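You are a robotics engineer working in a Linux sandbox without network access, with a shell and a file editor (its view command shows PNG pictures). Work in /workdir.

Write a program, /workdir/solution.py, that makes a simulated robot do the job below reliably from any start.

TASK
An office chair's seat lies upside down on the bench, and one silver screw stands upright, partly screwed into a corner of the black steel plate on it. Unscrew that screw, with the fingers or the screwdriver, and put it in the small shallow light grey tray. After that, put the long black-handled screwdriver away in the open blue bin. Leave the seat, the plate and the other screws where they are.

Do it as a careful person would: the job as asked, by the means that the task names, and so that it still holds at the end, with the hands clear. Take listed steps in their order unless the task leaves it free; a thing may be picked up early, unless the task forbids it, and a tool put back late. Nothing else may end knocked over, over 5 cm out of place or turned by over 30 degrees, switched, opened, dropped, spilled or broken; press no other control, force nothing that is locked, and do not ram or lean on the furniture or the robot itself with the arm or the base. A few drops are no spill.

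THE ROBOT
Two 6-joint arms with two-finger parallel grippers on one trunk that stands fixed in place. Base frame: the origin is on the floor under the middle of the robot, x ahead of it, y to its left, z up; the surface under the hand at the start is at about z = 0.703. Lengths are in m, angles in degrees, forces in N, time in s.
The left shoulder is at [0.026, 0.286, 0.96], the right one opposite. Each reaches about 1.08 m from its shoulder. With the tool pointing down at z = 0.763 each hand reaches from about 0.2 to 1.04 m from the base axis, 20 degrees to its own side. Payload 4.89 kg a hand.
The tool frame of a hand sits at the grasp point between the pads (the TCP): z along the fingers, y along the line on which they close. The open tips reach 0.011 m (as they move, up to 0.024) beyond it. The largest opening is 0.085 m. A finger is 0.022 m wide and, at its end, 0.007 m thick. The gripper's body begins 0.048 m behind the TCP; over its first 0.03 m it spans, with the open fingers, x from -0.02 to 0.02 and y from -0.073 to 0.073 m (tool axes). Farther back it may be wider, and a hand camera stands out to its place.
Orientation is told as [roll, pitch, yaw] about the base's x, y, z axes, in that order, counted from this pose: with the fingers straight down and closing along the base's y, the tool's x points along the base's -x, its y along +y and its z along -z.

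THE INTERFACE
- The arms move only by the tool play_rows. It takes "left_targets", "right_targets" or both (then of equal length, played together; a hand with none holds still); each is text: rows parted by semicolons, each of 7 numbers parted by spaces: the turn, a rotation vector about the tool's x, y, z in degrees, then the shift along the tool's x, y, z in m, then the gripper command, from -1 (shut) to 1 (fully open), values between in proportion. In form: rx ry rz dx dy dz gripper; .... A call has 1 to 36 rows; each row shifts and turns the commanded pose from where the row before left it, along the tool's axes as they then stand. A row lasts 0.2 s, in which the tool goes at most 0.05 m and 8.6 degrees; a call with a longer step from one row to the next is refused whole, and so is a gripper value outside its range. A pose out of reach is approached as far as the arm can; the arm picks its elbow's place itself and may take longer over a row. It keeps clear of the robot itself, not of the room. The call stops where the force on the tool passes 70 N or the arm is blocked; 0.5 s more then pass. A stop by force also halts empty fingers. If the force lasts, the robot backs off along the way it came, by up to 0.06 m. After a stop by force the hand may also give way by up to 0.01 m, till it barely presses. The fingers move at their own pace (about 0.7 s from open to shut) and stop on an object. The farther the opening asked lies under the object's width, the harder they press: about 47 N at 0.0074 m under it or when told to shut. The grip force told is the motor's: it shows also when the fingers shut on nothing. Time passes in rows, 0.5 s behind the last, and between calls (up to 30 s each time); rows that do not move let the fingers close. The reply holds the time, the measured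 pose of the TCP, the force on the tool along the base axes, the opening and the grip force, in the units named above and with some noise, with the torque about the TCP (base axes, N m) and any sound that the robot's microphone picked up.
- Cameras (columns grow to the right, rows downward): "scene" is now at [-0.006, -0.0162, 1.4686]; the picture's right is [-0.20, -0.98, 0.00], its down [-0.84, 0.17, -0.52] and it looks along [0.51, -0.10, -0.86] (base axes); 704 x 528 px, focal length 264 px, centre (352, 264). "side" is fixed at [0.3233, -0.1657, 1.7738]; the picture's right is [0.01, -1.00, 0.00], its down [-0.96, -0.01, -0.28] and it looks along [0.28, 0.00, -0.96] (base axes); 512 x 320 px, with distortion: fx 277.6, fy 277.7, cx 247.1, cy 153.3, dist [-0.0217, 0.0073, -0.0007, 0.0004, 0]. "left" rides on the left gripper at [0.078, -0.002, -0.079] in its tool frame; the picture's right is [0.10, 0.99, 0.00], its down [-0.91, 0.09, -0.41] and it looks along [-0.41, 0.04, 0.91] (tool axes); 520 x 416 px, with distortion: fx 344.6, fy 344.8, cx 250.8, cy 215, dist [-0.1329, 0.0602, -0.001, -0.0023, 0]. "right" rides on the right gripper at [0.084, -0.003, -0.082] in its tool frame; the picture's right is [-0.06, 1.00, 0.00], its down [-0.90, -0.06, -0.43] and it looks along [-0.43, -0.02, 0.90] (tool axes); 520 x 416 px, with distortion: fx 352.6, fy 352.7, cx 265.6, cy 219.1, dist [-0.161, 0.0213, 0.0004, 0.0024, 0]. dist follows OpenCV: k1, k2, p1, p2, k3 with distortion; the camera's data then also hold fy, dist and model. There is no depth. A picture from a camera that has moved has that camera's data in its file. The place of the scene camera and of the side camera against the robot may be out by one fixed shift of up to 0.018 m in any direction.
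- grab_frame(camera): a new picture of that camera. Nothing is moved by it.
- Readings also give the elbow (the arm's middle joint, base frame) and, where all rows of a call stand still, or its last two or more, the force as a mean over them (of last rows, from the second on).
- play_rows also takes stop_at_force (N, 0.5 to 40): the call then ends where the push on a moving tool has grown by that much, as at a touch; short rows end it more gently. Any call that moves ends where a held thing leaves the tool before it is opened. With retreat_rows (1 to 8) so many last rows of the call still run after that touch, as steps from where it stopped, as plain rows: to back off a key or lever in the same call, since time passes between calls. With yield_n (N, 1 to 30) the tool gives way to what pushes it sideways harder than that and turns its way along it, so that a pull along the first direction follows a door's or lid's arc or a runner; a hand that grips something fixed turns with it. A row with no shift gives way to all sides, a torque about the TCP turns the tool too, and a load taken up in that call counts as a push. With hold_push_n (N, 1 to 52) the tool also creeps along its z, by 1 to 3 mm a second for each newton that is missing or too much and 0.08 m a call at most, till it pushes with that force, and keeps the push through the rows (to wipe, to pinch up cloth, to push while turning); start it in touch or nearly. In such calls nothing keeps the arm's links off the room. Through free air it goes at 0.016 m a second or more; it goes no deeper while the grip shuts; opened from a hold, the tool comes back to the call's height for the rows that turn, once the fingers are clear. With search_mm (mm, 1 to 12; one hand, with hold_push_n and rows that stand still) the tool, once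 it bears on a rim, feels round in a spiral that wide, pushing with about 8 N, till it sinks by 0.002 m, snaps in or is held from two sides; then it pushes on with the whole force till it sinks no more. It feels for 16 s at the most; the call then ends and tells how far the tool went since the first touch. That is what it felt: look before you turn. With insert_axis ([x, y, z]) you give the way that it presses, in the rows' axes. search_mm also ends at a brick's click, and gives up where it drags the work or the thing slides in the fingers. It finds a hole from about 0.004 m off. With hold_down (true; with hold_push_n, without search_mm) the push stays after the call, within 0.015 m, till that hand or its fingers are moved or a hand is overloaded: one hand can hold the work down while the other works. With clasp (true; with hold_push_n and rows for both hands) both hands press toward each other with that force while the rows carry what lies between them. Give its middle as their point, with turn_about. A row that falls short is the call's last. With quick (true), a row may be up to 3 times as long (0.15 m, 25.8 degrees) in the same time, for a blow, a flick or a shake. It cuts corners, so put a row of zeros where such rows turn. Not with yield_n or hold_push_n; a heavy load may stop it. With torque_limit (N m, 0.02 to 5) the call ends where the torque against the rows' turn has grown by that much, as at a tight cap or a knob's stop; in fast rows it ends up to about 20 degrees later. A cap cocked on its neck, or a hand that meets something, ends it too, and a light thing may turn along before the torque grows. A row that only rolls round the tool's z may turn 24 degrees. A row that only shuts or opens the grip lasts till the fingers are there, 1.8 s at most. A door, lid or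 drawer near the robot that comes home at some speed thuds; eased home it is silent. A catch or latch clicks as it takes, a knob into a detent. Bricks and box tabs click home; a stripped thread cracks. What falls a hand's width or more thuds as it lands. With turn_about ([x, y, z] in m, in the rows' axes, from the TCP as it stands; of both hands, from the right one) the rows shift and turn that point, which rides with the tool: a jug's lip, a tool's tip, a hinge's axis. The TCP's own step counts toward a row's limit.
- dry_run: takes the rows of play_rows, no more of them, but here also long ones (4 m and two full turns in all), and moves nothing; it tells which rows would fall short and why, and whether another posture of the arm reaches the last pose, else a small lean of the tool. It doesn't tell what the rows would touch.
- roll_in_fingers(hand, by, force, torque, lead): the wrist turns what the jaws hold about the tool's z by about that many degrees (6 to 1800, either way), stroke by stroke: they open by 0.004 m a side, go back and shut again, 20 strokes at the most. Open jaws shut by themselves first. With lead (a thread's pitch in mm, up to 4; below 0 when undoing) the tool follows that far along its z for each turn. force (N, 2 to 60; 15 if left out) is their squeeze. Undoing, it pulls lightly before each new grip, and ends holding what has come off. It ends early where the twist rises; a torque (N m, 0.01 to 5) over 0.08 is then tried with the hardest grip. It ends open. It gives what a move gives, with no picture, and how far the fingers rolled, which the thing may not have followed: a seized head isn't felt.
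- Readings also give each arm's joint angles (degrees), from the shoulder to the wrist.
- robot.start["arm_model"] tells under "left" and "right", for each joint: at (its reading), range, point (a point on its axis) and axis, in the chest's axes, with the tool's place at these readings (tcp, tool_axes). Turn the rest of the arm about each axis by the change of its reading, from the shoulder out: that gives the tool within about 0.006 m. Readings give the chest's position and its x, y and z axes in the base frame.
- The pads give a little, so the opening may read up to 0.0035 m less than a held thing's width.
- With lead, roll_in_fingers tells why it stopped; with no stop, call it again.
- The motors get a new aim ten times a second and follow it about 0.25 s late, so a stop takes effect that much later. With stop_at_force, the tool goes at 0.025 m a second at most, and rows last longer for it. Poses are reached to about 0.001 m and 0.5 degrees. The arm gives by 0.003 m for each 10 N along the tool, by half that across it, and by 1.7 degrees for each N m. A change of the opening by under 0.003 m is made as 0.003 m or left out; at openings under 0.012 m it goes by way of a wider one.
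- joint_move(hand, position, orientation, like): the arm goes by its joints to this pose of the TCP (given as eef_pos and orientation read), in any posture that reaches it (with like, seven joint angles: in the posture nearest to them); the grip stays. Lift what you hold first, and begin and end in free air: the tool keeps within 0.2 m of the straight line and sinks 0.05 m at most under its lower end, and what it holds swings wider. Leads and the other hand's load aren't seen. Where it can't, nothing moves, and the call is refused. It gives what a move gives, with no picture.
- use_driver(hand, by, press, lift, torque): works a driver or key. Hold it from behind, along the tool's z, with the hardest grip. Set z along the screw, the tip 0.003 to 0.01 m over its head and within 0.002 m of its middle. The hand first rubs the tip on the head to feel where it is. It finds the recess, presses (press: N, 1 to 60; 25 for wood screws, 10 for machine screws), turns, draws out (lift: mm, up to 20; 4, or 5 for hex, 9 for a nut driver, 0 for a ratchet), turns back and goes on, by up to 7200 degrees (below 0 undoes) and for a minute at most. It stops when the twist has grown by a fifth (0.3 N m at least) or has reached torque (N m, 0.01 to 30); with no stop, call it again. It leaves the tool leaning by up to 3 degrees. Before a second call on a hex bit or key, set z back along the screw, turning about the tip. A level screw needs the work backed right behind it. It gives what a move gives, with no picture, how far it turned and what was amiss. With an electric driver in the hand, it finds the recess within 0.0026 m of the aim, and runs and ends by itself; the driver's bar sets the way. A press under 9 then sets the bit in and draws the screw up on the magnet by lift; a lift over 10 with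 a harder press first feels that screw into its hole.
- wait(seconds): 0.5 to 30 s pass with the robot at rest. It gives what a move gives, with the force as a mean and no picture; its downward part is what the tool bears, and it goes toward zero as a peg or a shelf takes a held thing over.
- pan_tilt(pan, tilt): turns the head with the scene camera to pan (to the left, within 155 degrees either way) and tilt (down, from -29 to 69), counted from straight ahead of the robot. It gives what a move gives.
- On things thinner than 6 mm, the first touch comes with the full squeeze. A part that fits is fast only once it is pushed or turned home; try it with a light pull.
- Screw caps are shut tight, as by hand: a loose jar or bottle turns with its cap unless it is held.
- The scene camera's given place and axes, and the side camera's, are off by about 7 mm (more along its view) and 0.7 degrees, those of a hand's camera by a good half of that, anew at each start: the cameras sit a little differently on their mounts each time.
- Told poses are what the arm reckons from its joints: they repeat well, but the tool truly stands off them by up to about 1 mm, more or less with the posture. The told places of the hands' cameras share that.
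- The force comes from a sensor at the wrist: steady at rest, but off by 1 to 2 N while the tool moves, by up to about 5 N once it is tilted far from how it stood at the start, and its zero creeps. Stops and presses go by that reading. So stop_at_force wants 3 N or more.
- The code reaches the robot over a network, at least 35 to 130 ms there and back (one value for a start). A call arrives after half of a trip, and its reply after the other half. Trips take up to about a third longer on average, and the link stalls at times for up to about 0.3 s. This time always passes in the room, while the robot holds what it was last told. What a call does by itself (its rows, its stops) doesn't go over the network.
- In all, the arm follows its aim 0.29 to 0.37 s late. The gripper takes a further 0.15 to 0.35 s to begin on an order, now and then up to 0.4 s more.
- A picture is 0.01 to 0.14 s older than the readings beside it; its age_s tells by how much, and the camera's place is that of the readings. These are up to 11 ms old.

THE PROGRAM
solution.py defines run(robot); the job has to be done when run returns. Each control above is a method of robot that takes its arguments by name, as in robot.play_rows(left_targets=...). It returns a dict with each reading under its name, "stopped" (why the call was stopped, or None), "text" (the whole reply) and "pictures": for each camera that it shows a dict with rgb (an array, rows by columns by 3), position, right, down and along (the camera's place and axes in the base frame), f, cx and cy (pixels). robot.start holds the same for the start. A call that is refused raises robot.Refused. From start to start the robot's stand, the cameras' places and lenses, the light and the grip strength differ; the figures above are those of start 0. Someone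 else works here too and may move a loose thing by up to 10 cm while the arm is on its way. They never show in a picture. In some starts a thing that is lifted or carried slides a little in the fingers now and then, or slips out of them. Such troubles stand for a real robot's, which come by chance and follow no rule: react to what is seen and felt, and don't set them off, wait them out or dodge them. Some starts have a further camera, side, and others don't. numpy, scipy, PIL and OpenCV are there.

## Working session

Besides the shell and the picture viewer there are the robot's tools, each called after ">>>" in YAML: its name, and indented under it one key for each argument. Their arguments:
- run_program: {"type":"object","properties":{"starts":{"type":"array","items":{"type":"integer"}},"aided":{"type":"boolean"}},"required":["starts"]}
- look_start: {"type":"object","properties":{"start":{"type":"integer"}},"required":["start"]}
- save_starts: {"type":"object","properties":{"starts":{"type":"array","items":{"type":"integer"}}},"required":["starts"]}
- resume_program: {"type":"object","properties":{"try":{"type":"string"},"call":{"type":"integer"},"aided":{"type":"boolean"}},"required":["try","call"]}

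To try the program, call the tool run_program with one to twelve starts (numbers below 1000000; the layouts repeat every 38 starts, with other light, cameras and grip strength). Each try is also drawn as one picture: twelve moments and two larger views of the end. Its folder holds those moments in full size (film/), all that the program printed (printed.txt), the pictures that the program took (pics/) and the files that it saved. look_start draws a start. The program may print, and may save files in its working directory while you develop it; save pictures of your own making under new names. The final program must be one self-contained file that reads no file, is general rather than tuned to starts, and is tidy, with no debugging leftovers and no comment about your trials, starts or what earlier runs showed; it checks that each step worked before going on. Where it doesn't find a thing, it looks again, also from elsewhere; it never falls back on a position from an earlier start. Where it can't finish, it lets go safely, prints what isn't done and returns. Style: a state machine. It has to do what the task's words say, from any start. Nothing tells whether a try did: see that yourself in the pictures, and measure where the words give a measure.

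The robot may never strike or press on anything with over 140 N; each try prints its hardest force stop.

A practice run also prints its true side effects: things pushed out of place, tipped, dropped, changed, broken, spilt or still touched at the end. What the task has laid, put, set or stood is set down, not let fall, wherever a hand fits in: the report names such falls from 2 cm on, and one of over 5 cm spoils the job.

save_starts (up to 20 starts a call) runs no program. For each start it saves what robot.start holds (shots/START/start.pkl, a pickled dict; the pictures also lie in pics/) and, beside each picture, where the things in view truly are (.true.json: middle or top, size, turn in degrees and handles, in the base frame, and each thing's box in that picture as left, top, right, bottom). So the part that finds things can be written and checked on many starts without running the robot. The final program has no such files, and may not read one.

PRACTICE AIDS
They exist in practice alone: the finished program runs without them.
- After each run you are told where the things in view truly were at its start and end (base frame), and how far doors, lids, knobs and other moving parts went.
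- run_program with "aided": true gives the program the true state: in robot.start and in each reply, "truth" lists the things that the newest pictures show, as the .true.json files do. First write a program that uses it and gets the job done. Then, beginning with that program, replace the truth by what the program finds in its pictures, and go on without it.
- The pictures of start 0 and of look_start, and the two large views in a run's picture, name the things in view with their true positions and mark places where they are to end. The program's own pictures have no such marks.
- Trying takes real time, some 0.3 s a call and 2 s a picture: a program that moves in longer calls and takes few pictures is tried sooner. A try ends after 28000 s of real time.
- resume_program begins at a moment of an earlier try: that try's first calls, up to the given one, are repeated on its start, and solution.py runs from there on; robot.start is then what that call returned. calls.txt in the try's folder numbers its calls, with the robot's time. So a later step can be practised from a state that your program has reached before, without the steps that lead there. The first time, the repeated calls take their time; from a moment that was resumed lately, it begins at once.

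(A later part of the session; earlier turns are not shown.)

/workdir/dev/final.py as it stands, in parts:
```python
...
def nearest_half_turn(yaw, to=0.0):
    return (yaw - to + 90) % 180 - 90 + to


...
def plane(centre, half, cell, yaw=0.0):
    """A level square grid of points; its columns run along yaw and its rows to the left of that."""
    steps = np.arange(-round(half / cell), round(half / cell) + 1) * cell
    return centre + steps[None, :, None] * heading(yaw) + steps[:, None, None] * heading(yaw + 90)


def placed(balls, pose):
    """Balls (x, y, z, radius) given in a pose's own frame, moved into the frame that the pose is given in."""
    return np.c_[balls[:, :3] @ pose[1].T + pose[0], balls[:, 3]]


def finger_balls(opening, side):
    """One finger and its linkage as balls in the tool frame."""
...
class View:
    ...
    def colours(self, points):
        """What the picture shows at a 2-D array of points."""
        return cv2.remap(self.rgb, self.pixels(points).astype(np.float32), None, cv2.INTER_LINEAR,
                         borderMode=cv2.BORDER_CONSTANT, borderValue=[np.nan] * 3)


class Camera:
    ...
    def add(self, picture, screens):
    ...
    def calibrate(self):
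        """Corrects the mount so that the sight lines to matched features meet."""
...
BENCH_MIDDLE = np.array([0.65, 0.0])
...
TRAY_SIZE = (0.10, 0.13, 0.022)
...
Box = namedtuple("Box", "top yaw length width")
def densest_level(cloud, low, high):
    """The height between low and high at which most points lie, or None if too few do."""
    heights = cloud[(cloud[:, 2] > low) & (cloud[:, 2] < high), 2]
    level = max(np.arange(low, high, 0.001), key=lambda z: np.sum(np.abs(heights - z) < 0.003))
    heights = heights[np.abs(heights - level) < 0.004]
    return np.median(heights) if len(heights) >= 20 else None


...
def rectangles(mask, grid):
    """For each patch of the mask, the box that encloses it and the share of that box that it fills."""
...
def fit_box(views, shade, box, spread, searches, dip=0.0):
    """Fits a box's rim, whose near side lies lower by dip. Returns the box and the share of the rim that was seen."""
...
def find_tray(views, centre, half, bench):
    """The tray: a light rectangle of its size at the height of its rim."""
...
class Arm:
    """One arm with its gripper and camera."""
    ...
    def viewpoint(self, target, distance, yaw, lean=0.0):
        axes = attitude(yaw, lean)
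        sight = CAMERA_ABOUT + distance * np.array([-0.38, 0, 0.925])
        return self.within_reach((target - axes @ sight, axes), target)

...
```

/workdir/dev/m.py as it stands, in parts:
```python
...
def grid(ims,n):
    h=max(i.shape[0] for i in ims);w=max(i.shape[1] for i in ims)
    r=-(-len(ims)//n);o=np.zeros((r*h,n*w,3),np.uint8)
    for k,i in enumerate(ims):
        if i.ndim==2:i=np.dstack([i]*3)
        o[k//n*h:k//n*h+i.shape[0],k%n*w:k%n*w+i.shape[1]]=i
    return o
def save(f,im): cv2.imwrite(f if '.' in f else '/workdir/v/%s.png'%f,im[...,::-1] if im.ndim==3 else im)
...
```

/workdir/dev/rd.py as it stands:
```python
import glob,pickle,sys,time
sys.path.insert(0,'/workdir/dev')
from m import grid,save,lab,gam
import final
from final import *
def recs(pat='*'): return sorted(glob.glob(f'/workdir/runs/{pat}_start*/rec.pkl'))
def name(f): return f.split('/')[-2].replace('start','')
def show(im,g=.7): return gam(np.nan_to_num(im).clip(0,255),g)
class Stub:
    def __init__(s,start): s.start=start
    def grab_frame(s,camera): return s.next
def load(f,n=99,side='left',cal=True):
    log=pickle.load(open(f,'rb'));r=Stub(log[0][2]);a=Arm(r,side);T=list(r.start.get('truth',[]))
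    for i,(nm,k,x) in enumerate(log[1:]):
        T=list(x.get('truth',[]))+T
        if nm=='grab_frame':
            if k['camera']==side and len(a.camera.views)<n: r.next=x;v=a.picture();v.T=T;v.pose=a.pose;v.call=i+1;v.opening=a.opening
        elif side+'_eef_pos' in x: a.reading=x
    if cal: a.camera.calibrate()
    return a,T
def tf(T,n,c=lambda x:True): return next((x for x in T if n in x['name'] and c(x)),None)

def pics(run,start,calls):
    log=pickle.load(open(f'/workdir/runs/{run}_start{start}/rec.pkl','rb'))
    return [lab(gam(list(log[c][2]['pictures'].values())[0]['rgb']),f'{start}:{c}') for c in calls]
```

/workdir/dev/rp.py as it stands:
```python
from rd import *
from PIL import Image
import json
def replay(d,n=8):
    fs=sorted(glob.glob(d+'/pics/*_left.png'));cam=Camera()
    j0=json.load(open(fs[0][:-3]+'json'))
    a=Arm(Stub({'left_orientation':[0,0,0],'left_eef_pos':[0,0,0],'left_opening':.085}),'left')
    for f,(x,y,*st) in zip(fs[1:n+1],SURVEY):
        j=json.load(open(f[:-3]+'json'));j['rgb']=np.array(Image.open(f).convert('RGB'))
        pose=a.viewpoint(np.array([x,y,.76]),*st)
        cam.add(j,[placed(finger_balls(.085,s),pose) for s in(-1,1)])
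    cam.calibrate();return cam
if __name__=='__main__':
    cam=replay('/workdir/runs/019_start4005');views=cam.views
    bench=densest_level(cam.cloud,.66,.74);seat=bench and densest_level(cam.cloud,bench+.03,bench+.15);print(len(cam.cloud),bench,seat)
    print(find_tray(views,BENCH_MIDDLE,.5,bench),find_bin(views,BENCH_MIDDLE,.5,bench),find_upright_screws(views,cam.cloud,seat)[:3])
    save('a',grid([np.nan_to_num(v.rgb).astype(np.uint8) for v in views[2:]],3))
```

>>> run_program:
  starts: [13018,14007,15034,16023,17012,18001,19028,20017,21006,22033,23022,24011]

```text
start 13018: the program ran to its end; ended at 261 s after 139 calls; force stops 0; side effects: none; picture: runs/020_start13018/film.png
truly, at the start (base frame, m): long cross-head screwdriver middle [0.856, 0.229, 0.787], turned -171.0 degrees; blue parts bin middle [0.432, 0.007, 0.759], turned -87.0 degrees; gas lift outer tube middle [0.956, 0.389, 1.09], slid to -0.0 (shut 0.0, open 0.1); tilt tension knob middle [0.875, 0.357, 0.858], turned to 0.0 degrees (shut 0.0, open 720.0); gas lift middle [0.956, 0.389, 0.908], turned -84.0 degrees; castor wheel middle [0.674, -0.241, 0.741], turned to -0.0 degrees (shut 0.0, open 360.0); chair castor middle [0.679, -0.221, 0.723], turned -24.0 degrees; machine screw middle [0.847, 0.291, 0.784], turned -68.0 degrees; machine screw middle [0.701, -0.053, 0.708], turned -31.0 degrees; machine screw middle [0.879, 0.449, 0.779], turned 102.0 degrees; castor wheel middle [0.78, -0.228, 0.741], turned to -0.0 degrees (shut 0.0, open 360.0); machine screw middle [0.736, -0.063, 0.708], turned -28.0 degrees; castor wheel middle [0.674, -0.243, 0.708], turned to 0.1 degrees (shut 0.0, open 360.0); tilt housing middle [0.915, 0.373, 0.805], turned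 to -0.0 degrees (shut 0.0, open 10.0); screw tray middle [0.731, -0.033, 0.71], turned -89.0 degrees; mobile phone middle [0.53, 0.375, 0.703], turned -10.0 degrees
truly, at the end (base frame, m): long cross-head screwdriver middle [0.432, 0.009, 0.716], turned -148.0 degrees; blue parts bin middle [0.432, 0.007, 0.759], turned -87.0 degrees; machine screw middle [0.701, -0.053, 0.708], turned -31.0 degrees; castor wheel middle [0.674, -0.241, 0.741], turned to -0.0 degrees (shut 0.0, open 360.0); machine screw middle [0.721, -0.002, 0.708], turned -148.0 degrees; chair castor middle [0.679, -0.221, 0.723], turned -24.0 degrees; machine screw middle [0.728, -0.038, 0.708], turned -44.0 degrees; screw tray middle [0.731, -0.033, 0.71], turned -89.0 degrees; machine screw middle [0.736, -0.063, 0.708], turned -28.0 degrees; machine screw middle [0.751, -0.016, 0.708], turned 7.0 degrees; scrubbing brush middle [0.589, -0.537, 0.741], turned -98.0 degrees; castor wheel middle [0.674, -0.243, 0.708], turned to 0.1 degrees (shut 0.0, open 360.0); castor wheel middle [0.681, -0.708, 0.802], turned to -0.0 degrees (shut 0.0, open 360.0); sponge middle [0.64, -0.322, 0.715]; chair castor middle [0.697, -0.702, 0.781], turned -84.0 degrees
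truly, parts that move: gas lift outer tube slides from 0 (shut) to 100 (open) mm: -0 at the start, -0 to -0 on the way, -0 at the end; tilt tension knob turns from 0 (shut) to 720 (open) degrees: 0 at the start, 0 to 0 on the way, 0 at the end; castor wheel turns from 0 (shut) to 360 (open) degrees: -0 at the start, -0 to -0 on the way, -0 at the end; castor wheel turns from 0 (shut) to 360 (open) degrees: -0 at the start, -0 to -0 on the way, -0 at the end; castor wheel turns from 0 (shut) to 360 (open) degrees: 0.1 at the start, 0.1 to 0.1 on the way, 0.1 at the end; tilt housing turns from 0 (shut) to 10 (open) degrees: -0 at the start, -0 to -0 on the way, -0 at the end; castor wheel turns from 0 (shut) to 360 (open) degrees: -0 at the start, -0 to -0 on the way, -0 at the end; seat height lever turns from 0 (shut) to 9 (open) degrees: -0 at the start, -0 to -0 on the way, -0 at the end
The job is done.

start 14007: the program ran to its end; ended at 259 s after 139 calls; force stops 0; side effects: none; picture: runs/020_start14007/film.png
truly, at the start (base frame, m): long cross-head screwdriver middle [0.932, 0.033, 0.787], turned 170.0 degrees; blue parts bin middle [0.498, -0.052, 0.761], turned -95.0 degrees; castor wheel middle [0.652, -0.378, 0.741], turned to -0.0 degrees (shut 0.0, open 360.0); castor wheel middle [0.759, -0.385, 0.741], turned to -0.0 degrees (shut 0.0, open 360.0); chair castor middle [0.662, -0.359, 0.723], turned -35.0 degrees; chair castor middle [0.754, -0.365, 0.723], turned 5.0 degrees; castor wheel middle [0.652, -0.379, 0.708], turned to 0.1 degrees (shut 0.0, open 360.0); castor wheel middle [0.76, -0.387, 0.708], turned to 0.1 degrees (shut 0.0, open 360.0); castor wheel middle [0.914, -0.442, 0.803], turned to 0.0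 degrees (shut 0.0, open 360.0); sponge middle [0.647, -0.486, 0.715]; machine screw middle [0.725, -0.218, 0.708], turned -22.0 degrees; flat washer middle [0.805, -0.402, 0.7], turned -49.0 degrees; machine screw middle [0.762, -0.223, 0.708], turned -19.0 degrees; chair castor middle [0.931, -0.44, 0.781], turned -95.0 degrees; castor wheel middle [0.947, -0.445, 0.803], turned to 0.0 degrees (shut 0.0, open 360.0); screw tray middle [0.752, -0.194, 0.71], turned -81.0 degrees
truly, at the end (base frame, m): long cross-head screwdriver middle [0.499, -0.05, 0.716], turned -158.0 degrees; blue parts bin middle [0.498, -0.052, 0.761], turned -95.0 degrees; machine screw middle [0.737, -0.165, 0.708], turned -139.0 degrees; machine screw middle [0.725, -0.218, 0.708], turned -22.0 degrees; machine screw middle [0.747, -0.194, 0.708], turned -118.0 degrees; scrubbing brush middle [0.512, -0.592, 0.741], turned -136.0 degrees; screw tray middle [0.752, -0.194, 0.71], turned -81.0 degrees; machine screw middle [0.769, -0.174, 0.708], turned 16.0 degrees; machine screw middle [0.762, -0.223, 0.708], turned -19.0 degrees; castor wheel middle [0.652, -0.378, 0.741], turned to -0.0 degrees (shut 0.0, open 360.0); chair castor middle [0.662, -0.359, 0.723], turned -35.0 degrees; castor wheel middle [0.652, -0.379, 0.708], turned to 0.1 degrees (shut 0.0, open 360.0); castor wheel middle [0.571, -0.837, 0.803], turned to 0.0 degrees (shut 0.0, open 360.0); chair castor middle [0.588, -0.835, 0.781], turned -95.0 degrees; castor wheel middle [0.604, -0.84, 0.803], turned to 0.0 degrees (shut 0.0, open 360.0)
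truly, parts that move: castor wheel turns from 0 (shut) to 360 (open) degrees: -0 at the start, -0 to -0 on the way, -0 at the end; castor wheel turns from 0 (shut) to 360 (open) degrees: -0 at the start, -0 to -0 on the way, -0 at the end; castor wheel turns from 0 (shut) to 360 (open) degrees: 0.1 at the start, 0.1 to 0.1 on the way, 0.1 at the end; castor wheel turns from 0 (shut) to 360 (open) degrees: 0.1 at the start, 0.1 to 0.1 on the way, 0.1 at the end; castor wheel turns from 0 (shut) to 360 (open) degrees: 0 at the start, 0 to 0 on the way, 0 at the end; castor wheel turns from 0 (shut) to 360 (open) degrees: 0 at the start, 0 to 0 on the way, 0 at the end; castor wheel turns from 0 (shut) to 360 (open) degrees: 0 at the start, 0 to 0 on the way, 0 at the end; castor wheel turns from 0 (shut) to 360 (open) degrees: 0 at the start, 0 to 0 on the way, 0 at the end
The job is done.

start 15034: the program ran to its end; ended at 257 s after 138 calls; force stops 0; side effects: none; picture: runs/020_start15034/film.png
truly, at the start (base frame, m): long cross-head screwdriver middle [0.929, -0.033, 0.782], turned -16.0 degrees; blue parts bin middle [0.468, -0.119, 0.752], turned -108.0 degrees; castor wheel middle [0.657, -0.447, 0.736], turned to -0.0 degrees (shut 0.0, open 360.0); chair castor middle [0.666, -0.429, 0.718], turned -34.0 degrees; mobile phone middle [0.649, 0.125, 0.698], turned -168.0 degrees; machine screw middle [0.708, -0.268, 0.703], turned -37.0 degrees; castor wheel middle [0.657, -0.449, 0.703], turned to 0.1 degrees (shut 0.0, open 360.0); sponge middle [0.59, -0.513, 0.71]; machine screw middle [0.742, -0.283, 0.703], turned -34.0 degrees; machine screw middle [0.733, -0.22, 0.703], turned -154.0 degrees; screw tray middle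 [0.74, -0.252, 0.705], turned -96.0 degrees; castor wheel middle [0.764, -0.454, 0.736], turned to -0.0 degrees (shut 0.0, open 360.0); machine screw middle [0.761, -0.237, 0.703], turned 1.0 degrees; chair castor middle [0.759, -0.433, 0.718], turned 6.0 degrees
truly, at the end (base frame, m): long cross-head screwdriver middle [0.464, -0.122, 0.711], turned 75.0 degrees; blue parts bin middle [0.468, -0.119, 0.752], turned -108.0 degrees; machine screw middle [0.708, -0.268, 0.703], turned -37.0 degrees; machine screw middle [0.729, -0.249, 0.703], turned -130.0 degrees; machine screw middle [0.733, -0.22, 0.703], turned -154.0 degrees; screw tray middle [0.74, -0.252, 0.705], turned -96.0 degrees; machine screw middle [0.742, -0.283, 0.703], turned -34.0 degrees; machine screw middle [0.761, -0.237, 0.703], turned 1.0 degrees; scrubbing brush middle [0.546, -0.673, 0.736], turned -105.0 degrees; castor wheel middle [0.657, -0.447, 0.736], turned to -0.0 degrees (shut 0.0, open 360.0); chair castor middle [0.666, -0.429, 0.718], turned -34.0 degrees; castor wheel middle [0.657, -0.449, 0.703], turned to 0.1 degrees (shut 0.0, open 360.0); sponge middle [0.59, -0.513, 0.71]
truly, parts that move: castor wheel turns from 0 (shut) to 360 (open) degrees: -0 at the start, -0 to -0 on the way, -0 at the end; castor wheel turns from 0 (shut) to 360 (open) degrees: 0.1 at the start, 0.1 to 0.1 on the way, 0.1 at the end; castor wheel turns from 0 (shut) to 360 (open) degrees: -0 at the start, -0 to -0 on the way, -0 at the end; gas lift outer tube slides from 0 (shut) to 100 (open) mm: -0 at the start, -0 to -0 on the way, -0 at the end; tilt tension knob turns from 0 (shut) to 720 (open) degrees: 0 at the start, 0 to 0 on the way, 0 at the end; tilt housing turns from 0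 (shut) to 10 (open) degrees: -0 at the start, -0 to -0 on the way, -0 at the end; seat height lever turns from 0 (shut) to 9 (open) degrees: -0 at the start, -0 to -0 on the way, -0 at the end; castor wheel turns from 0 (shut) to 360 (open) degrees: 0.1 at the start, 0.1 to 0.1 on the way, 0.1 at the end
The job is done.

start 16023: the program ran to its end; ended at 295 s after 163 calls; force stops 0; side effects: none; picture: runs/020_start16023/film.png
truly, at the start (base frame, m): long cross-head screwdriver middle [0.877, 0.009, 0.792], turned -171.0 degrees; blue parts bin middle [0.42, -0.067, 0.767], turned -100.0 degrees; castor wheel middle [0.579, -0.4, 0.745], turned to -0.0 degrees (shut 0.0, open 360.0); machine screw middle [0.631, -0.24, 0.713], turned -30.0 degrees; chair castor middle [0.589, -0.382, 0.728], turned -37.0 degrees; mobile phone middle [0.578, 0.213, 0.708], turned -10.0 degrees; machine screw middle [0.651, -0.19, 0.713], turned -148.0 degrees; machine screw middle [0.666, -0.251, 0.713], turned -28.0 degrees; screw tray middle [0.661, -0.221, 0.715], turned -89.0 degrees; machine screw middle [0.68, -0.203, 0.713], turned 7.0 degrees; castor wheel middle [0.579, -0.402, 0.712], turned to 0.1 degrees (shut 0.0, open 360.0); castor wheel middle [0.686, -0.411, 0.745], turned to -0.0 degrees (shut 0.0, open 360.0); chair castor middle [0.681, -0.39, 0.728], turned 3.0 degrees; tilt tension knob middle [0.907, 0.139, 0.863], turned to 0.0 degrees (shut 0.0, open 720.0)
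truly, at the end (base frame, m): long cross-head screwdriver middle [0.42, -0.061, 0.72], turned -91.0 degrees; blue parts bin middle [0.42, -0.067, 0.767], turned -100.0 degrees; scrubbing brush middle [0.409, -0.626, 0.746], turned -97.0 degrees; machine screw middle [0.651, -0.19, 0.713], turned -148.0 degrees; machine screw middle [0.631, -0.24, 0.713], turned -30.0 degrees; machine screw middle [0.657, -0.224, 0.713], turned -39.0 degrees; screw tray middle [0.661, -0.221, 0.715], turned -89.0 degrees; machine screw middle [0.68, -0.203, 0.713], turned 7.0 degrees; machine screw middle [0.666, -0.251, 0.713], turned -28.0 degrees; castor wheel middle [0.579, -0.4, 0.745], turned to -0.0 degrees (shut 0.0, open 360.0); chair castor middle [0.589, -0.382, 0.728], turned -37.0 degrees; sponge middle [0.549, -0.491, 0.72]; castor wheel middle [0.579, -0.402, 0.712], turned to 0.1 degrees (shut 0.0, open 360.0)
truly, parts that move: castor wheel turns from 0 (shut) to 360 (open) degrees: -0 at the start, -0 to -0 on the way, -0 at the end; castor wheel turns from 0 (shut) to 360 (open) degrees: 0.1 at the start, 0.1 to 0.1 on the way, 0.1 at the end; castor wheel turns from 0 (shut) to 360 (open) degrees: -0 at the start, -0 to -0 on the way, -0 at the end; tilt tension knob turns from 0 (shut) to 720 (open) degrees: 0 at the start, 0 to 0 on the way, 0 at the end; castor wheel turns from 0 (shut) to 360 (open) degrees: 0 at the start, 0 to 0 on the way, 0 at the end; castor wheel turns from 0 (shut) to 360 (open) degrees: 0 at the start, 0 to 0 on the way, 0 at the end; gas lift outer tube slides from 0 (shut) to 100 (open) mm: -0 at the start, -0 to -0 on the way, -0 at the end; tilt housing turns from 0 (shut) to 10 (open) degrees: -0 at the start, -0 to -0 on the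 way, -0 at the end
The job is done.

start 17012: the program ran to its end; ended at 264 s after 139 calls; force stops 0; side effects: none; picture: runs/020_start17012/film.png
truly, at the start (base frame, m): long cross-head screwdriver middle [0.889, 0.14, 0.789], turned -161.0 degrees; blue parts bin middle [0.44, -0.029, 0.762], turned -103.0 degrees; tilt tension knob middle [0.892, 0.276, 0.86], turned to 0.0 degrees (shut 0.0, open 720.0); mobile phone middle [0.561, 0.324, 0.705], turned 40.0 degrees; gas lift outer tube middle [0.975, 0.306, 1.092], slid to -0.0 (shut 0.0, open 0.1); castor wheel middle [0.668, -0.314, 0.743], turned to -0.0 degrees (shut 0.0, open 360.0); chair castor middle [0.675, -0.294, 0.725], turned -26.0 degrees; machine screw middle [0.862, 0.211, 0.786], turned -70.0 degrees; sponge middle [0.574, -0.367, 0.717]; gas lift middle [0.975, 0.306, 0.91], turned -86.0 degrees; castor wheel middle [0.668, -0.316, 0.71], turned to 0.1 degrees (shut 0.0, open 360.0); machine screw middle [0.688, -0.142, 0.71], turned -13.0 degrees; machine screw middle [0.9, 0.368, 0.781], turned 99.0 degrees; machine screw middle [0.693, -0.088, 0.71], turned -130.0 degrees; tilt housing middle [0.933, 0.291, 0.807], turned to -0.0 degrees (shut 0.0, open 10.0); machine screw middle [0.726, -0.141, 0.71], turned -10.0 degrees
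truly, at the end (base frame, m): long cross-head screwdriver middle [0.44, -0.024, 0.718], turned -93.0 degrees; blue parts bin middle [0.44, -0.029, 0.762], turned -103.0 degrees; machine screw middle [0.693, -0.088, 0.71], turned -130.0 degrees; machine screw middle [0.689, -0.142, 0.71], turned -13.0 degrees; machine screw middle [0.709, -0.123, 0.71], turned -23.0 degrees; scrubbing brush middle [0.535, -0.6, 0.743], turned -84.0 degrees; screw tray middle [0.711, -0.114, 0.712], turned -72.0 degrees; machine screw middle [0.725, -0.092, 0.71], turned 25.0 degrees; machine screw middle [0.726, -0.141, 0.71], turned -10.0 degrees; castor wheel middle [0.668, -0.314, 0.743], turned to -0.0 degrees (shut 0.0, open 360.0); chair castor middle [0.675, -0.294, 0.725], turned -26.0 degrees; sponge middle [0.574, -0.367, 0.717]; castor wheel middle [0.668, -0.316, 0.71], turned to 0.1 degrees (shut 0.0, open 360.0); castor wheel middle [0.658, -0.78, 0.804], turned to 0.0 degrees (shut 0.0, open 360.0)
truly, parts that move: tilt tension knob turns from 0 (shut) to 720 (open) degrees: 0 at the start, 0 to 0 on the way, 0 at the end; gas lift outer tube slides from 0 (shut) to 100 (open) mm: -0 at the start, -0 to -0 on the way, -0 at the end; castor wheel turns from 0 (shut) to 360 (open) degrees: -0 at the start, -0 to -0 on the way, -0 at the end; castor wheel turns from 0 (shut) to 360 (open) degrees: 0.1 at the start, 0.1 to 0.1 on the way, 0.1 at the end; tilt housing turns from 0 (shut) to 10 (open) degrees: -0 at the start, -0 to -0 on the way, -0 at the end; castor wheel turns from 0 (shut) to 360 (open) degrees: 0 at the start, 0 to 0 on the way, 0 at the end; seat height lever turns from 0 (shut) to 9 (open) degrees: -0 at the start, -0 to -0 on the way, -0 at the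 end; castor wheel turns from 0 (shut) to 360 (open) degrees: -0 at the start, -0 to -0 on the way, -0 at the end
The job is done.

start 18001: the program ran to its end; ended at 246 s after 139 calls; force stops 0; side effects: none; picture: runs/020_start18001/film.png
truly, at the start (base frame, m): long cross-head screwdriver middle [0.874, 0.108, 0.78], turned 1.0 degrees; blue parts bin middle [0.464, -0.044, 0.752], turned -79.0 degrees; castor wheel middle [0.649, -0.36, 0.733], turned to -0.0 degrees (shut 0.0, open 360.0); castor wheel middle [0.755, -0.356, 0.733], turned to -0.0 degrees (shut 0.0, open 360.0); chair castor middle [0.656, -0.34, 0.716], turned -29.0 degrees; machine screw middle [0.675, -0.196, 0.701], turned -23.0 degrees; machine screw middle [0.712, -0.202, 0.701], turned -20.0 degrees; chair castor middle [0.749, -0.337, 0.716], turned 11.0 degrees; screw tray middle [0.702, -0.173, 0.703], turned -82.0 degrees; machine screw middle [0.688, -0.143, 0.701], turned -140.0 degrees; machine screw middle [0.719, -0.153, 0.701], turned 15.0 degrees; castor wheel middle [0.648, -0.362, 0.7], turned to 0.1 degrees (shut 0.0, open 360.0); castor wheel middle [0.757, -0.358, 0.7], turned to 0.1 degrees (shut 0.0, open 360.0); flat washer middle [0.789, -0.31, 0.692], turned -119.0 degrees; castor wheel middle [0.916, -0.398, 0.795], turned to 0.0 degrees (shut 0.0, open 360.0); flat washer middle [0.801, -0.341, 0.692], turned 22.0 degrees
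truly, at the end (base frame, m): long cross-head screwdriver middle [0.458, -0.049, 0.708], turned -19.0 degrees; blue parts bin middle [0.464, -0.044, 0.752], turned -79.0 degrees; machine screw middle [0.688, -0.143, 0.701], turned -140.0 degrees; machine screw middle [0.675, -0.196, 0.701], turned -23.0 degrees; machine screw middle [0.694, -0.175, 0.701], turned -119.0 degrees; screw tray middle [0.702, -0.173, 0.703], turned -82.0 degrees; machine screw middle [0.719, -0.153, 0.701], turned 15.0 degrees; machine screw middle [0.712, -0.202, 0.701], turned -20.0 degrees; scrubbing brush middle [0.523, -0.639, 0.734], turned -82.0 degrees; castor wheel middle [0.649, -0.36, 0.733], turned to -0.0 degrees (shut 0.0, open 360.0); chair castor middle [0.656, -0.34, 0.716], turned -29.0 degrees; castor wheel middle [0.648, -0.362, 0.7], turned to 0.1 degrees (shut 0.0, open 360.0); mobile phone middle [0.557, 0.21, 0.696], turned -29.0 degrees
truly, parts that move: castor wheel turns from 0 (shut) to 360 (open) degrees: -0 at the start, -0 to -0 on the way, -0 at the end; castor wheel turns from 0 (shut) to 360 (open) degrees: -0 at the start, -0 to -0 on the way, -0 at the end; castor wheel turns from 0 (shut) to 360 (open) degrees: 0.1 at the start, 0.1 to 0.1 on the way, 0.1 at the end; castor wheel turns from 0 (shut) to 360 (open) degrees: 0.1 at the start, 0.1 to 0.1 on the way, 0.1 at the end; castor wheel turns from 0 (shut) to 360 (open) degrees: 0 at the start, 0 to 0 on the way, 0 at the end; gas lift outer tube slides from 0 (shut) to 100 (open) mm: -0 at the start, -0 to -0 on the way, -0 at the end; tilt tension knob turns from 0 (shut) to 720 (open) degrees: 0 at the start, 0 to 0 on the way, 0 at the end; tilt housing turns from 0 (shut) to 10 (open) degrees: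 -0 at the start, -0 to -0 on the way, -0 at the end
The job is done.

start 19028: the program ran to its end; ended at 275 s after 140 calls; force stops 0; side effects: none; picture: runs/020_start19028/film.png
truly, at the start (base frame, m): long cross-head screwdriver middle [0.855, 0.137, 0.792], turned -180.0 degrees; blue parts bin middle [0.437, -0.039, 0.764], turned -99.0 degrees; mobile phone middle [0.553, 0.232, 0.709], turned 3.0 degrees; castor wheel middle [0.664, -0.332, 0.746], turned to -0.0 degrees (shut 0.0, open 360.0); chair castor middle [0.671, -0.312, 0.728], turned -27.0 degrees; machine screw middle [0.698, -0.166, 0.713], turned -11.0 degrees; machine screw middle [0.7, -0.112, 0.713], turned -128.0 degrees; screw tray middle [0.72, -0.137, 0.715], turned -69.0 degrees; tilt tension knob middle [0.899, 0.254, 0.863], turned to 0.0 degrees (shut 0.0, open 720.0); machine screw middle [0.735, -0.164, 0.713], turned -8.0 degrees; castor wheel middle [0.664, -0.334, 0.713], turned to 0.1 degrees (shut 0.0, open 360.0); machine screw middle [0.732, -0.114, 0.713], turned 27.0 degrees
truly, at the end (base frame, m): long cross-head screwdriver middle [0.44, -0.035, 0.721], turned -161.0 degrees; blue parts bin middle [0.437, -0.039, 0.764], turned -99.0 degrees; machine screw middle [0.7, -0.112, 0.713], turned -128.0 degrees; machine screw middle [0.698, -0.166, 0.713], turned -11.0 degrees; machine screw middle [0.71, -0.145, 0.713], turned -120.0 degrees; scrubbing brush middle [0.556, -0.608, 0.746], turned -77.0 degrees; screw tray middle [0.72, -0.137, 0.715], turned -69.0 degrees; machine screw middle [0.732, -0.114, 0.713], turned 27.0 degrees; castor wheel middle [0.664, -0.332, 0.746], turned to -0.0 degrees (shut 0.0, open 360.0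); machine screw middle [0.735, -0.164, 0.713], turned -8.0 degrees; chair castor middle [0.671, -0.312, 0.728], turned -27.0 degrees; castor wheel middle [0.664, -0.334, 0.713], turned to 0.1 degrees (shut 0.0, open 360.0); castor wheel middle [0.646, -0.798, 0.808], turned to 0.0 degrees (shut 0.0, open 360.0)
truly, parts that move: castor wheel turns from 0 (shut) to 360 (open) degrees: -0 at the start, -0 to -0 on the way, -0 at the end; tilt tension knob turns from 0 (shut) to 720 (open) degrees: 0 at the start, 0 to 0 on the way, 0 at the end; castor wheel turns from 0 (shut) to 360 (open) degrees: 0.1 at the start, 0.1 to 0.1 on the way, 0.1 at the end; castor wheel turns from 0 (shut) to 360 (open) degrees: 0 at the start, 0 to 0 on the way, 0 at the end; gas lift outer tube slides from 0 (shut) to 100 (open) mm: -0 at the start, -0 to -0 on the way, -0 at the end; tilt housing turns from 0 (shut) to 10 (open) degrees: -0 at the start, -0 to -0 on the way, -0 at the end; seat height lever turns from 0 (shut) to 9 (open) degrees: -0 at the start, -0 to -0 on the way, -0 at the end; castor wheel turns from 0 (shut) to 360 (open) degrees: -0 at the start, -0 to -0 on the way, -0 at the end
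The job is done.

start 20017: the program ran to its end; ended at 258 s after 140 calls; force stops 0; side effects: none; picture: runs/020_start20017/film.png
truly, at the start (base frame, m): long cross-head screwdriver middle [0.915, 0.022, 0.79], turned -23.0 degrees; blue parts bin middle [0.47, -0.112, 0.764], turned -92.0 degrees; mobile phone middle [0.624, 0.154, 0.706], turned 40.0 degrees; tilt tension knob middle [0.948, 0.158, 0.861], turned to 0.0 degrees (shut 0.0, open 720.0); gas lift outer tube middle [1.034, 0.177, 1.093], slid to -0.0 (shut 0.0, open 0.1); castor wheel middle [0.651, -0.398, 0.744], turned to -0.0 degrees (shut 0.0, open 360.0); chair castor middle [0.66, -0.379, 0.726], turned -34.0 degrees; machine screw middle [0.91, 0.098, 0.787], turned -78.0 degrees
truly, at the end (base frame, m): long cross-head screwdriver middle [0.466, -0.118, 0.718], turned 29.0 degrees; blue parts bin middle [0.47, -0.112, 0.764], turned -92.0 degrees; machine screw middle [0.691, -0.209, 0.711], turned -49.0 degrees; machine screw middle [0.718, -0.201, 0.711], turned -150.0 degrees; machine screw middle [0.726, -0.168, 0.711], turned -166.0 degrees; screw tray middle [0.726, -0.201, 0.713], turned -108.0 degrees; machine screw middle [0.722, -0.231, 0.711], turned -46.0 degrees; castor wheel middle [0.651, -0.398, 0.744], turned to -0.0 degrees (shut 0.0, open 360.0); scrubbing brush middle [0.517, -0.655, 0.744], turned -54.0 degrees; chair castor middle [0.66, -0.379, 0.726], turned -34.0 degrees; machine screw middle [0.75, -0.19, 0.711], turned -11.0 degrees; castor wheel middle [0.651, -0.4, 0.711], turned to 0.1 degrees (shut 0.0, open 360.0); castor wheel middle [0.758, -0.403, 0.744], turned to -0.0 degrees (shut 0.0, open 360.0); chair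 castor middle [0.753, -0.383, 0.726], turned 6.0 degrees
truly, parts that move: tilt tension knob turns from 0 (shut) to 720 (open) degrees: 0 at the start, 0 to 0 on the way, 0 at the end; gas lift outer tube slides from 0 (shut) to 100 (open) mm: -0 at the start, -0 to -0 on the way, -0 at the end; castor wheel turns from 0 (shut) to 360 (open) degrees: -0 at the start, -0 to -0 on the way, -0 at the end; tilt housing turns from 0 (shut) to 10 (open) degrees: -0 at the start, -0 to -0 on the way, -0 at the end; seat height lever turns from 0 (shut) to 9 (open) degrees: -0 at the start, -0 to -0 on the way, -0 at the end; castor wheel turns from 0 (shut) to 360 (open) degrees: -0 at the start, -0 to -0 on the way, -0 at the end; castor wheel turns from 0 (shut) to 360 (open) degrees: -0 at the start, -0 to -0 on the way, -0 at the end; castor wheel turns from 0 (shut) to 360 (open) degrees: 0.1 at the start, 0.1 to 0.1 on the way, 0.1 at the end
The job is done.

start 21006: the program ran to its end; ended at 255 s after 138 calls; force stops 0; side effects: none; picture: runs/020_start21006/film.png
truly, at the start (base frame, m): long cross-head screwdriver middle [0.939, 0.053, 0.785], turned -162.0 degrees; blue parts bin middle [0.466, -0.049, 0.762], turned -101.0 degrees; castor wheel middle [0.654, -0.375, 0.739], turned to -0.0 degrees (shut 0.0, open 360.0); chair castor middle [0.664, -0.356, 0.721], turned -35.0 degrees; mobile phone middle [0.622, 0.223, 0.702], turned 5.0 degrees; castor wheel middle [0.654, -0.376, 0.706], turned to 0.1 degrees (shut 0.0, open 360.0); castor wheel middle [0.761, -0.382, 0.739], turned to -0.0 degrees (shut 0.0, open 360.0); chair castor middle [0.756, -0.362, 0.721], turned 5.0 degrees; sponge middle [0.635,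 -0.5, 0.713]; machine screw middle [0.699, -0.2, 0.706], turned -46.0 degrees; castor wheel middle [0.762, -0.384, 0.706], turned to 0.1 degrees (shut 0.0, open 360.0); machine screw middle [0.73, -0.22, 0.706], turned -44.0 degrees
truly, at the end (base frame, m): long cross-head screwdriver middle [0.468, -0.064, 0.714], turned 101.0 degrees; blue parts bin middle [0.466, -0.049, 0.762], turned -101.0 degrees; machine screw middle [0.699, -0.2, 0.706], turned -46.0 degrees; scrubbing brush middle [0.511, -0.623, 0.739], turned -133.0 degrees; machine screw middle [0.732, -0.157, 0.706], turned -164.0 degrees; machine screw middle [0.724, -0.195, 0.706], turned -55.0 degrees; screw tray middle [0.733, -0.19, 0.708], turned -105.0 degrees; machine screw middle [0.73, -0.22, 0.706], turned -44.0 degrees; machine screw middle [0.757, -0.178, 0.706], turned -9.0 degrees; castor wheel middle [0.654, -0.375, 0.739], turned to -0.0 degrees (shut 0.0, open 360.0); chair castor middle [0.664, -0.356, 0.721], turned -35.0 degrees; castor wheel middle [0.573, -0.834, 0.801], turned to 0.0 degrees (shut 0.0, open 360.0); castor wheel middle [0.654, -0.376, 0.706], turned to 0.1 degrees (shut 0.0, open 360.0); chair castor middle [0.589, -0.832, 0.779], turned -95.0 degrees; castor wheel middle [0.606, -0.837, 0.801], turned to 0.0 degrees (shut 0.0, open 360.0)
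truly, parts that move: castor wheel turns from 0 (shut) to 360 (open) degrees: -0 at the start, -0 to -0 on the way, -0 at the end; castor wheel turns from 0 (shut) to 360 (open) degrees: 0.1 at the start, 0.1 to 0.1 on the way, 0.1 at the end; castor wheel turns from 0 (shut) to 360 (open) degrees: -0 at the start, -0 to -0 on the way, -0 at the end; castor wheel turns from 0 (shut) to 360 (open) degrees: 0.1 at the start, 0.1 to 0.1 on the way, 0.1 at the end; castor wheel turns from 0 (shut) to 360 (open) degrees: 0 at the start, 0 to 0 on the way, 0 at the end; gas lift outer tube slides from 0 (shut) to 100 (open) mm: -0 at the start, -0 to -0 on the way, -0 at the end; tilt tension knob turns from 0 (shut) to 720 (open) degrees: 0 at the start, 0 to 0 on the way, 0 at the end; castor wheel turns from 0 (shut) to 360 (open) degrees: 0 at the start, 0 to 0 on the way, 0 at the end
The job is done.

start 22033: the program ran to its end; ended at 271 s after 151 calls; force stops 0; side effects: none; picture: runs/020_start22033/film.png
truly, at the start (base frame, m): long cross-head screwdriver middle [0.883, -0.007, 0.781], turned -40.0 degrees; blue parts bin middle [0.457, -0.124, 0.752], turned -85.0 degrees; castor wheel middle [0.629, -0.447, 0.735], turned to -0.0 degrees (shut 0.0, open 360.0); chair castor middle [0.639, -0.429, 0.717], turned -35.0 degrees; mobile phone middle [0.604, 0.11, 0.697], turned 34.0 degrees; castor wheel middle [0.629, -0.449, 0.702], turned to 0.1 degrees (shut 0.0, open 360.0); machine screw middle [0.67, -0.276, 0.702], turned -53.0 degrees; castor wheel middle [0.736, -0.454, 0.735], turned to -0.0 degrees (shut 0.0, open 360.0); machine screw middle [0.699, -0.3, 0.702], turned -50.0 degrees; chair castor middle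 [0.731, -0.434, 0.717], turned 5.0 degrees; sponge middle [0.526, -0.524, 0.709]; screw tray middle [0.705, -0.27, 0.704], turned -112.0 degrees; machine screw middle [0.708, -0.237, 0.702], turned -170.0 degrees; machine screw middle [0.73, -0.261, 0.702], turned -15.0 degrees; castor wheel middle [0.737, -0.456, 0.702], turned to 0.1 degrees (shut 0.0, open 360.0)
truly, at the end (base frame, m): long cross-head screwdriver middle [0.453, -0.127, 0.71], turned 86.0 degrees; blue parts bin middle [0.457, -0.124, 0.752], turned -85.0 degrees; machine screw middle [0.67, -0.276, 0.702], turned -53.0 degrees; machine screw middle [0.696, -0.268, 0.702], turned -162.0 degrees; machine screw middle [0.708, -0.237, 0.702], turned -170.0 degrees; screw tray middle [0.706, -0.27, 0.704], turned -112.0 degrees; machine screw middle [0.699, -0.3, 0.702], turned -50.0 degrees; machine screw middle [0.731, -0.261, 0.702], turned -15.0 degrees; castor wheel middle [0.629, -0.447, 0.735], turned to -0.0 degrees (shut 0.0, open 360.0); chair castor middle [0.639, -0.429, 0.717], turned -35.0 degrees; scrubbing brush middle [0.501, -0.722, 0.735], turned -101.0 degrees; sponge middle [0.526, -0.524, 0.709]; castor wheel middle [0.629, -0.449, 0.702], turned to 0.1 degrees (shut 0.0, open 360.0); mobile phone middle [0.604, 0.11, 0.697], turned 34.0 degrees
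truly, parts that move: castor wheel turns from 0 (shut) to 360 (open) degrees: -0 at the start, -0 to -0 on the way, -0 at the end; castor wheel turns from 0 (shut) to 360 (open) degrees: 0.1 at the start, 0.1 to 0.1 on the way, 0.1 at the end; castor wheel turns from 0 (shut) to 360 (open) degrees: -0 at the start, -0 to -0 on the way, -0 at the end; castor wheel turns from 0 (shut) to 360 (open) degrees: 0.1 at the start, 0.1 to 0.1 on the way, 0.1 at the end; gas lift outer tube slides from 0 (shut) to 100 (open) mm: -0 at the start, -0 to -0 on the way, -0 at the end; tilt tension knob turns from 0 (shut) to 720 (open) degrees: 0 at the start, 0 to 0 on the way, 0 at the end; tilt housing turns from 0 (shut) to 10 (open) degrees: -0 at the start, -0 to -0 on the way, -0 at the end; seat height lever turns from 0 (shut) to 9 (open) degrees: -0 at the start, -0 to -0 on the way, -0 at the end
The job is done.

start 23022: the program ran to its end; ended at 269 s after 139 calls; force stops 0; side effects: none; picture: runs/020_start23022/film.png
truly, at the start (base frame, m): long cross-head screwdriver middle [0.87, 0.009, 0.79], turned 15.0 degrees; blue parts bin middle [0.416, -0.097, 0.77], turned -94.0 degrees; mobile phone middle [0.571, 0.247, 0.707], turned 46.0 degrees; tilt tension knob middle [0.91, 0.137, 0.861], turned to 0.0 degrees (shut 0.0, open 720.0); machine screw middle [0.869, 0.078, 0.788], turned -81.0 degrees; castor wheel middle [0.581, -0.401, 0.744], turned to -0.0 degrees (shut 0.0, open 360.0); machine screw middle [0.657, -0.24, 0.711], turned -22.0 degrees; machine screw middle [0.67, -0.188, 0.711], turned -139.0 degrees; chair castor middle [0.591, -0.383, 0.726], turned -37.0 degrees; screw tray middle [0.684, -0.217,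 0.713], turned -81.0 degrees; machine screw middle [0.694, -0.246, 0.711], turned -19.0 degrees; machine screw middle [0.701, -0.197, 0.711], turned 16.0 degrees
truly, at the end (base frame, m): long cross-head screwdriver middle [0.413, -0.098, 0.72], turned 17.0 degrees; blue parts bin middle [0.416, -0.097, 0.77], turned -94.0 degrees; scrubbing brush middle [0.452, -0.65, 0.744], turned -84.0 degrees; machine screw middle [0.67, -0.188, 0.711], turned -139.0 degrees; machine screw middle [0.657, -0.24, 0.711], turned -22.0 degrees; machine screw middle [0.671, -0.225, 0.711], turned -141.0 degrees; castor wheel middle [0.581, -0.401, 0.744], turned to -0.0 degrees (shut 0.0, open 360.0); screw tray middle [0.684, -0.217, 0.713], turned -81.0 degrees; chair castor middle [0.591, -0.383, 0.726], turned -37.0 degrees; machine screw middle [0.701, -0.197, 0.711], turned 16.0 degrees; machine screw middle [0.694, -0.246, 0.711], turned -19.0 degrees; sponge middle [0.498, -0.483, 0.719]; castor wheel middle [0.58, -0.403, 0.711], turned to 0.1 degrees (shut 0.0, open 360.0)
truly, parts that move: tilt tension knob turns from 0 (shut) to 720 (open) degrees: 0 at the start, 0 to 0 on the way, 0 at the end; castor wheel turns from 0 (shut) to 360 (open) degrees: -0 at the start, -0 to -0 on the way, -0 at the end; castor wheel turns from 0 (shut) to 360 (open) degrees: 0 at the start, 0 to 0 on the way, 0 at the end; castor wheel turns from 0 (shut) to 360 (open) degrees: 0 at the start, 0 to 0 on the way, 0 at the end; castor wheel turns from 0 (shut) to 360 (open) degrees: -0 at the start, -0 to -0 on the way, -0 at the end; gas lift outer tube slides from 0 (shut) to 100 (open) mm: -0 at the start, -0 to -0 on the way, -0 at the end; tilt housing turns from 0 (shut) to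 10 (open) degrees: -0 at the start, -0 to -0 on the way, -0 at the end; seat height lever turns from 0 (shut) to 9 (open) degrees: -0 at the start, -0 to -0 on the way, -0 at the end
The job is done.

start 24011: the program ran to its end; ended at 253 s after 140 calls; force stops 0; side effects: none; picture: runs/020_start24011/film.png
truly, at the start (base frame, m): long cross-head screwdriver middle [0.864, 0.18, 0.789], turned -170.0 degrees; blue parts bin middle [0.463, -0.029, 0.765], turned -86.0 degrees; castor wheel middle [0.684, -0.296, 0.743], turned to -0.0 degrees (shut 0.0, open 360.0); chair castor middle [0.691, -0.276, 0.725], turned -25.0 degrees; sponge middle [0.599, -0.345, 0.717]; castor wheel middle [0.684, -0.297, 0.71], turned to 0.1 degrees (shut 0.0, open 360.0); castor wheel middle [0.791, -0.285, 0.743], turned to -0.0 degrees (shut 0.0, open 360.0); machine screw middle [0.699, -0.115, 0.71], turned -35.0 degrees; chair castor middle [0.783, -0.266, 0.725], turned 15.0 degrees; machine screw middle [0.734, -0.128, 0.71], turned -32.0 degrees; screw tray middle [0.73, -0.097, 0.712], turned -93.0 degrees; castor wheel middle [0.792, -0.287, 0.71], turned to 0.1 degrees (shut 0.0, open 360.0); machine screw middle [0.723, -0.066, 0.71], turned -152.0 degrees; tilt tension knob middle [0.9, 0.297, 0.86], turned to 0.0 degrees (shut 0.0, open 720.0); gas lift outer tube middle [0.982, 0.328, 1.092], slid to -0.0 (shut 0.0, open 0.1); mobile phone middle [0.531, 0.282, 0.706], turned 21.0 degrees
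truly, at the end (base frame, m): long cross-head screwdriver middle [0.465, -0.025, 0.718], turned -148.0 degrees; blue parts bin middle [0.463, -0.029, 0.765], turned -86.0 degrees; machine screw middle [0.699, -0.115, 0.71], turned -35.0 degrees; machine screw middle [0.722, -0.099, 0.71], turned -138.0 degrees; machine screw middle [0.723, -0.066, 0.71], turned -152.0 degrees; screw tray middle [0.731, -0.098, 0.712], turned -93.0 degrees; machine screw middle [0.734, -0.128, 0.71], turned -32.0 degrees; castor wheel middle [0.684, -0.296, 0.743], turned to -0.0 degrees (shut 0.0, open 360.0); machine screw middle [0.752, -0.082, 0.71], turned 3.0 degrees; chair castor middle [0.691, -0.276, 0.725], turned -25.0 degrees; scrubbing brush middle [0.564, -0.574, 0.743], turned -116.0 degrees; sponge middle [0.599, -0.345, 0.717]; castor wheel middle [0.684, -0.297, 0.71], turned to 0.1 degrees (shut 0.0, open 360.0); castor wheel middle [0.681, -0.762, 0.805], turned to 0.0 degrees (shut 0.0, open 360.0)
truly, parts that move: castor wheel turns from 0 (shut) to 360 (open) degrees: -0 at the start, -0 to -0 on the way, -0 at the end; castor wheel turns from 0 (shut) to 360 (open) degrees: 0.1 at the start, 0.1 to 0.1 on the way, 0.1 at the end; castor wheel turns from 0 (shut) to 360 (open) degrees: -0 at the start, -0 to -0 on the way, -0 at the end; castor wheel turns from 0 (shut) to 360 (open) degrees: 0.1 at the start, 0.1 to 0.1 on the way, 0.1 at the end; tilt tension knob turns from 0 (shut) to 720 (open) degrees: 0 at the start, 0 to 0 on the way, 0 at the end; gas lift outer tube slides from 0 (shut) to 100 (open) mm: -0 at the start, -0 to -0 on the way, -0 at the end; castor wheel turns from 0 (shut) to 360 (open) degrees: 0 at the start, 0 to 0 on the way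, 0 at the end; tilt housing turns from 0 (shut) to 10 (open) degrees: -0 at the start, -0 to -0 on the way, -0 at the end
The job is done.
```

```bash
cd /workdir/runs; cp ../solution.py ../dev/solution_v020.py; for s in 13018 16023 22033 19028 20017 24011; do awk '{printf "%s", ($4=="grab_frame"?"G":".")}' 020_start$s/calls.txt; echo " $s"; done
```

```text
..G.G.G.G.G.G.G.G..G...G.G.G.G..............................................................G..G........G.G.G.G.G.G.G...G.....G......G.G.G. 13018
..G.G.G.G.G.G.G.G..G.G..G.G.G.G.G.G.G.G.G..G...G.G.G.G..............................................................G..G........G.G.G.G.G.G.G...G.....G......G.G.G. 16023
..G.G.G.G.G.G.G.G..G...G.G.G.G..............................................................G..G........G.G.G.G.G.G.G...G..G.G.G...G.....G.......G.G.G. 22033
..G.G.G.G.G.G.G.G..G...G.G.G.G..............................................................G..G........G.G.G.G.G.G.G...G.....G.......G.G.G. 19028
..G.G.G.G.G.G.G.G..G...G.G.G.G..............................................................G..G........G.G.G.G.G.G.G...G.....G.......G.G.G. 20017
..G.G.G.G.G.G.G.G..G...G.G.G.G..............................................................G..G........G.G.G.G.G.G.G...G.....G.......G.G.G. 24011
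```

```bash
cd /workdir/dev; cat > q.py <<'E'
from rp import *
d='/workdir/runs/020_start16023'
cam=replay(d);c=cam.cloud;v=list(cam.views)
seat=densest_level(c,.74,.85);bench=densest_level(c,seat-.09,seat-.06) or seat-.075
t=find_tray(v,BENCH_MIDDLE,.5,bench);print(bench,seat,t)
fs=sorted(glob.glob(d+'/pics/*_left.png'));ims=[]
a=Arm(Stub({'left_orientation':[0,0,0],'left_eef_pos':[0,0,0],'left_opening':.085}),'left')
for f,(dist,yaw) in zip([fs[9],fs[10],fs[11],fs[20]],((.3,-20),(.45,15),(.3,15),(.3,-40))):
    j=json.load(open(f[:-3]+'json'));j['rgb']=np.array(Image.open(f).convert('RGB'))
    pose=a.viewpoint(t.top,dist,yaw);w=cam.add(j,[placed(finger_balls(.085,s),pose) for s in(-1,1)]);cam.calibrate()
    print(f[-12:],find_tray([w],t.top,.22,bench))
    g=plane(np.r_[t.top[:2], bench + TRAY_SIZE[2]], .22, 0.003);light=w.colours(g).min(-1)
    for th in np.nanpercentile(light, 99.7) * np.arange(0.8, 0.29, -0.07):
        for box,filled in rectangles(light>th,g):
            b=Box(box.top, nearest_half_turn(box.yaw + 90), *TRAY_SIZE[:2])
            print('  ',round(th),round(filled,2),round(box.width,3),round(box.length,3),round(fit_box([w], whiteness, b, (0.02, 0.02, 0.002, 10, 0.005, 0.005), (0.015, 0.005))[1],2))
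    ims.append(j['rgb'])
save('a',grid(ims,2))
E
python q.py
```

```text
0.7016581389616993 0.7775896724592749 Box(top=array([ 1.1073, -0.4476,  0.7233]), yaw=np.float64(-5.8994352484255845), length=np.float64(0.09651011124337268), width=np.float64(0.11776638804632535))
025_left.png None
   111 0.52 0.069 0.099 0.36
   99 0.53 0.075 0.099 0.54
   87 0.41 0.099 0.111 0.56
   75 0.41 0.099 0.207 0.5
   64 0.48 0.099 0.207 0.5
   52 0.49 0.102 0.207 0.43
   52 0.62 0.054 0.054 0.5
027_left.png None
   82 0.32 0.069 0.152 0.43
   69 0.45 0.077 0.179 0.37
   56 0.48 0.078 0.185 0.36
   56 0.6 0.059 0.091 0.68
030_left.png None
   66 0.43 0.076 0.202 0.48
   54 0.5 0.077 0.208 0.52
054_left.png None
   78 0.52 0.118 0.255 0.59
   64 0.58 0.232 0.267 0.55
```

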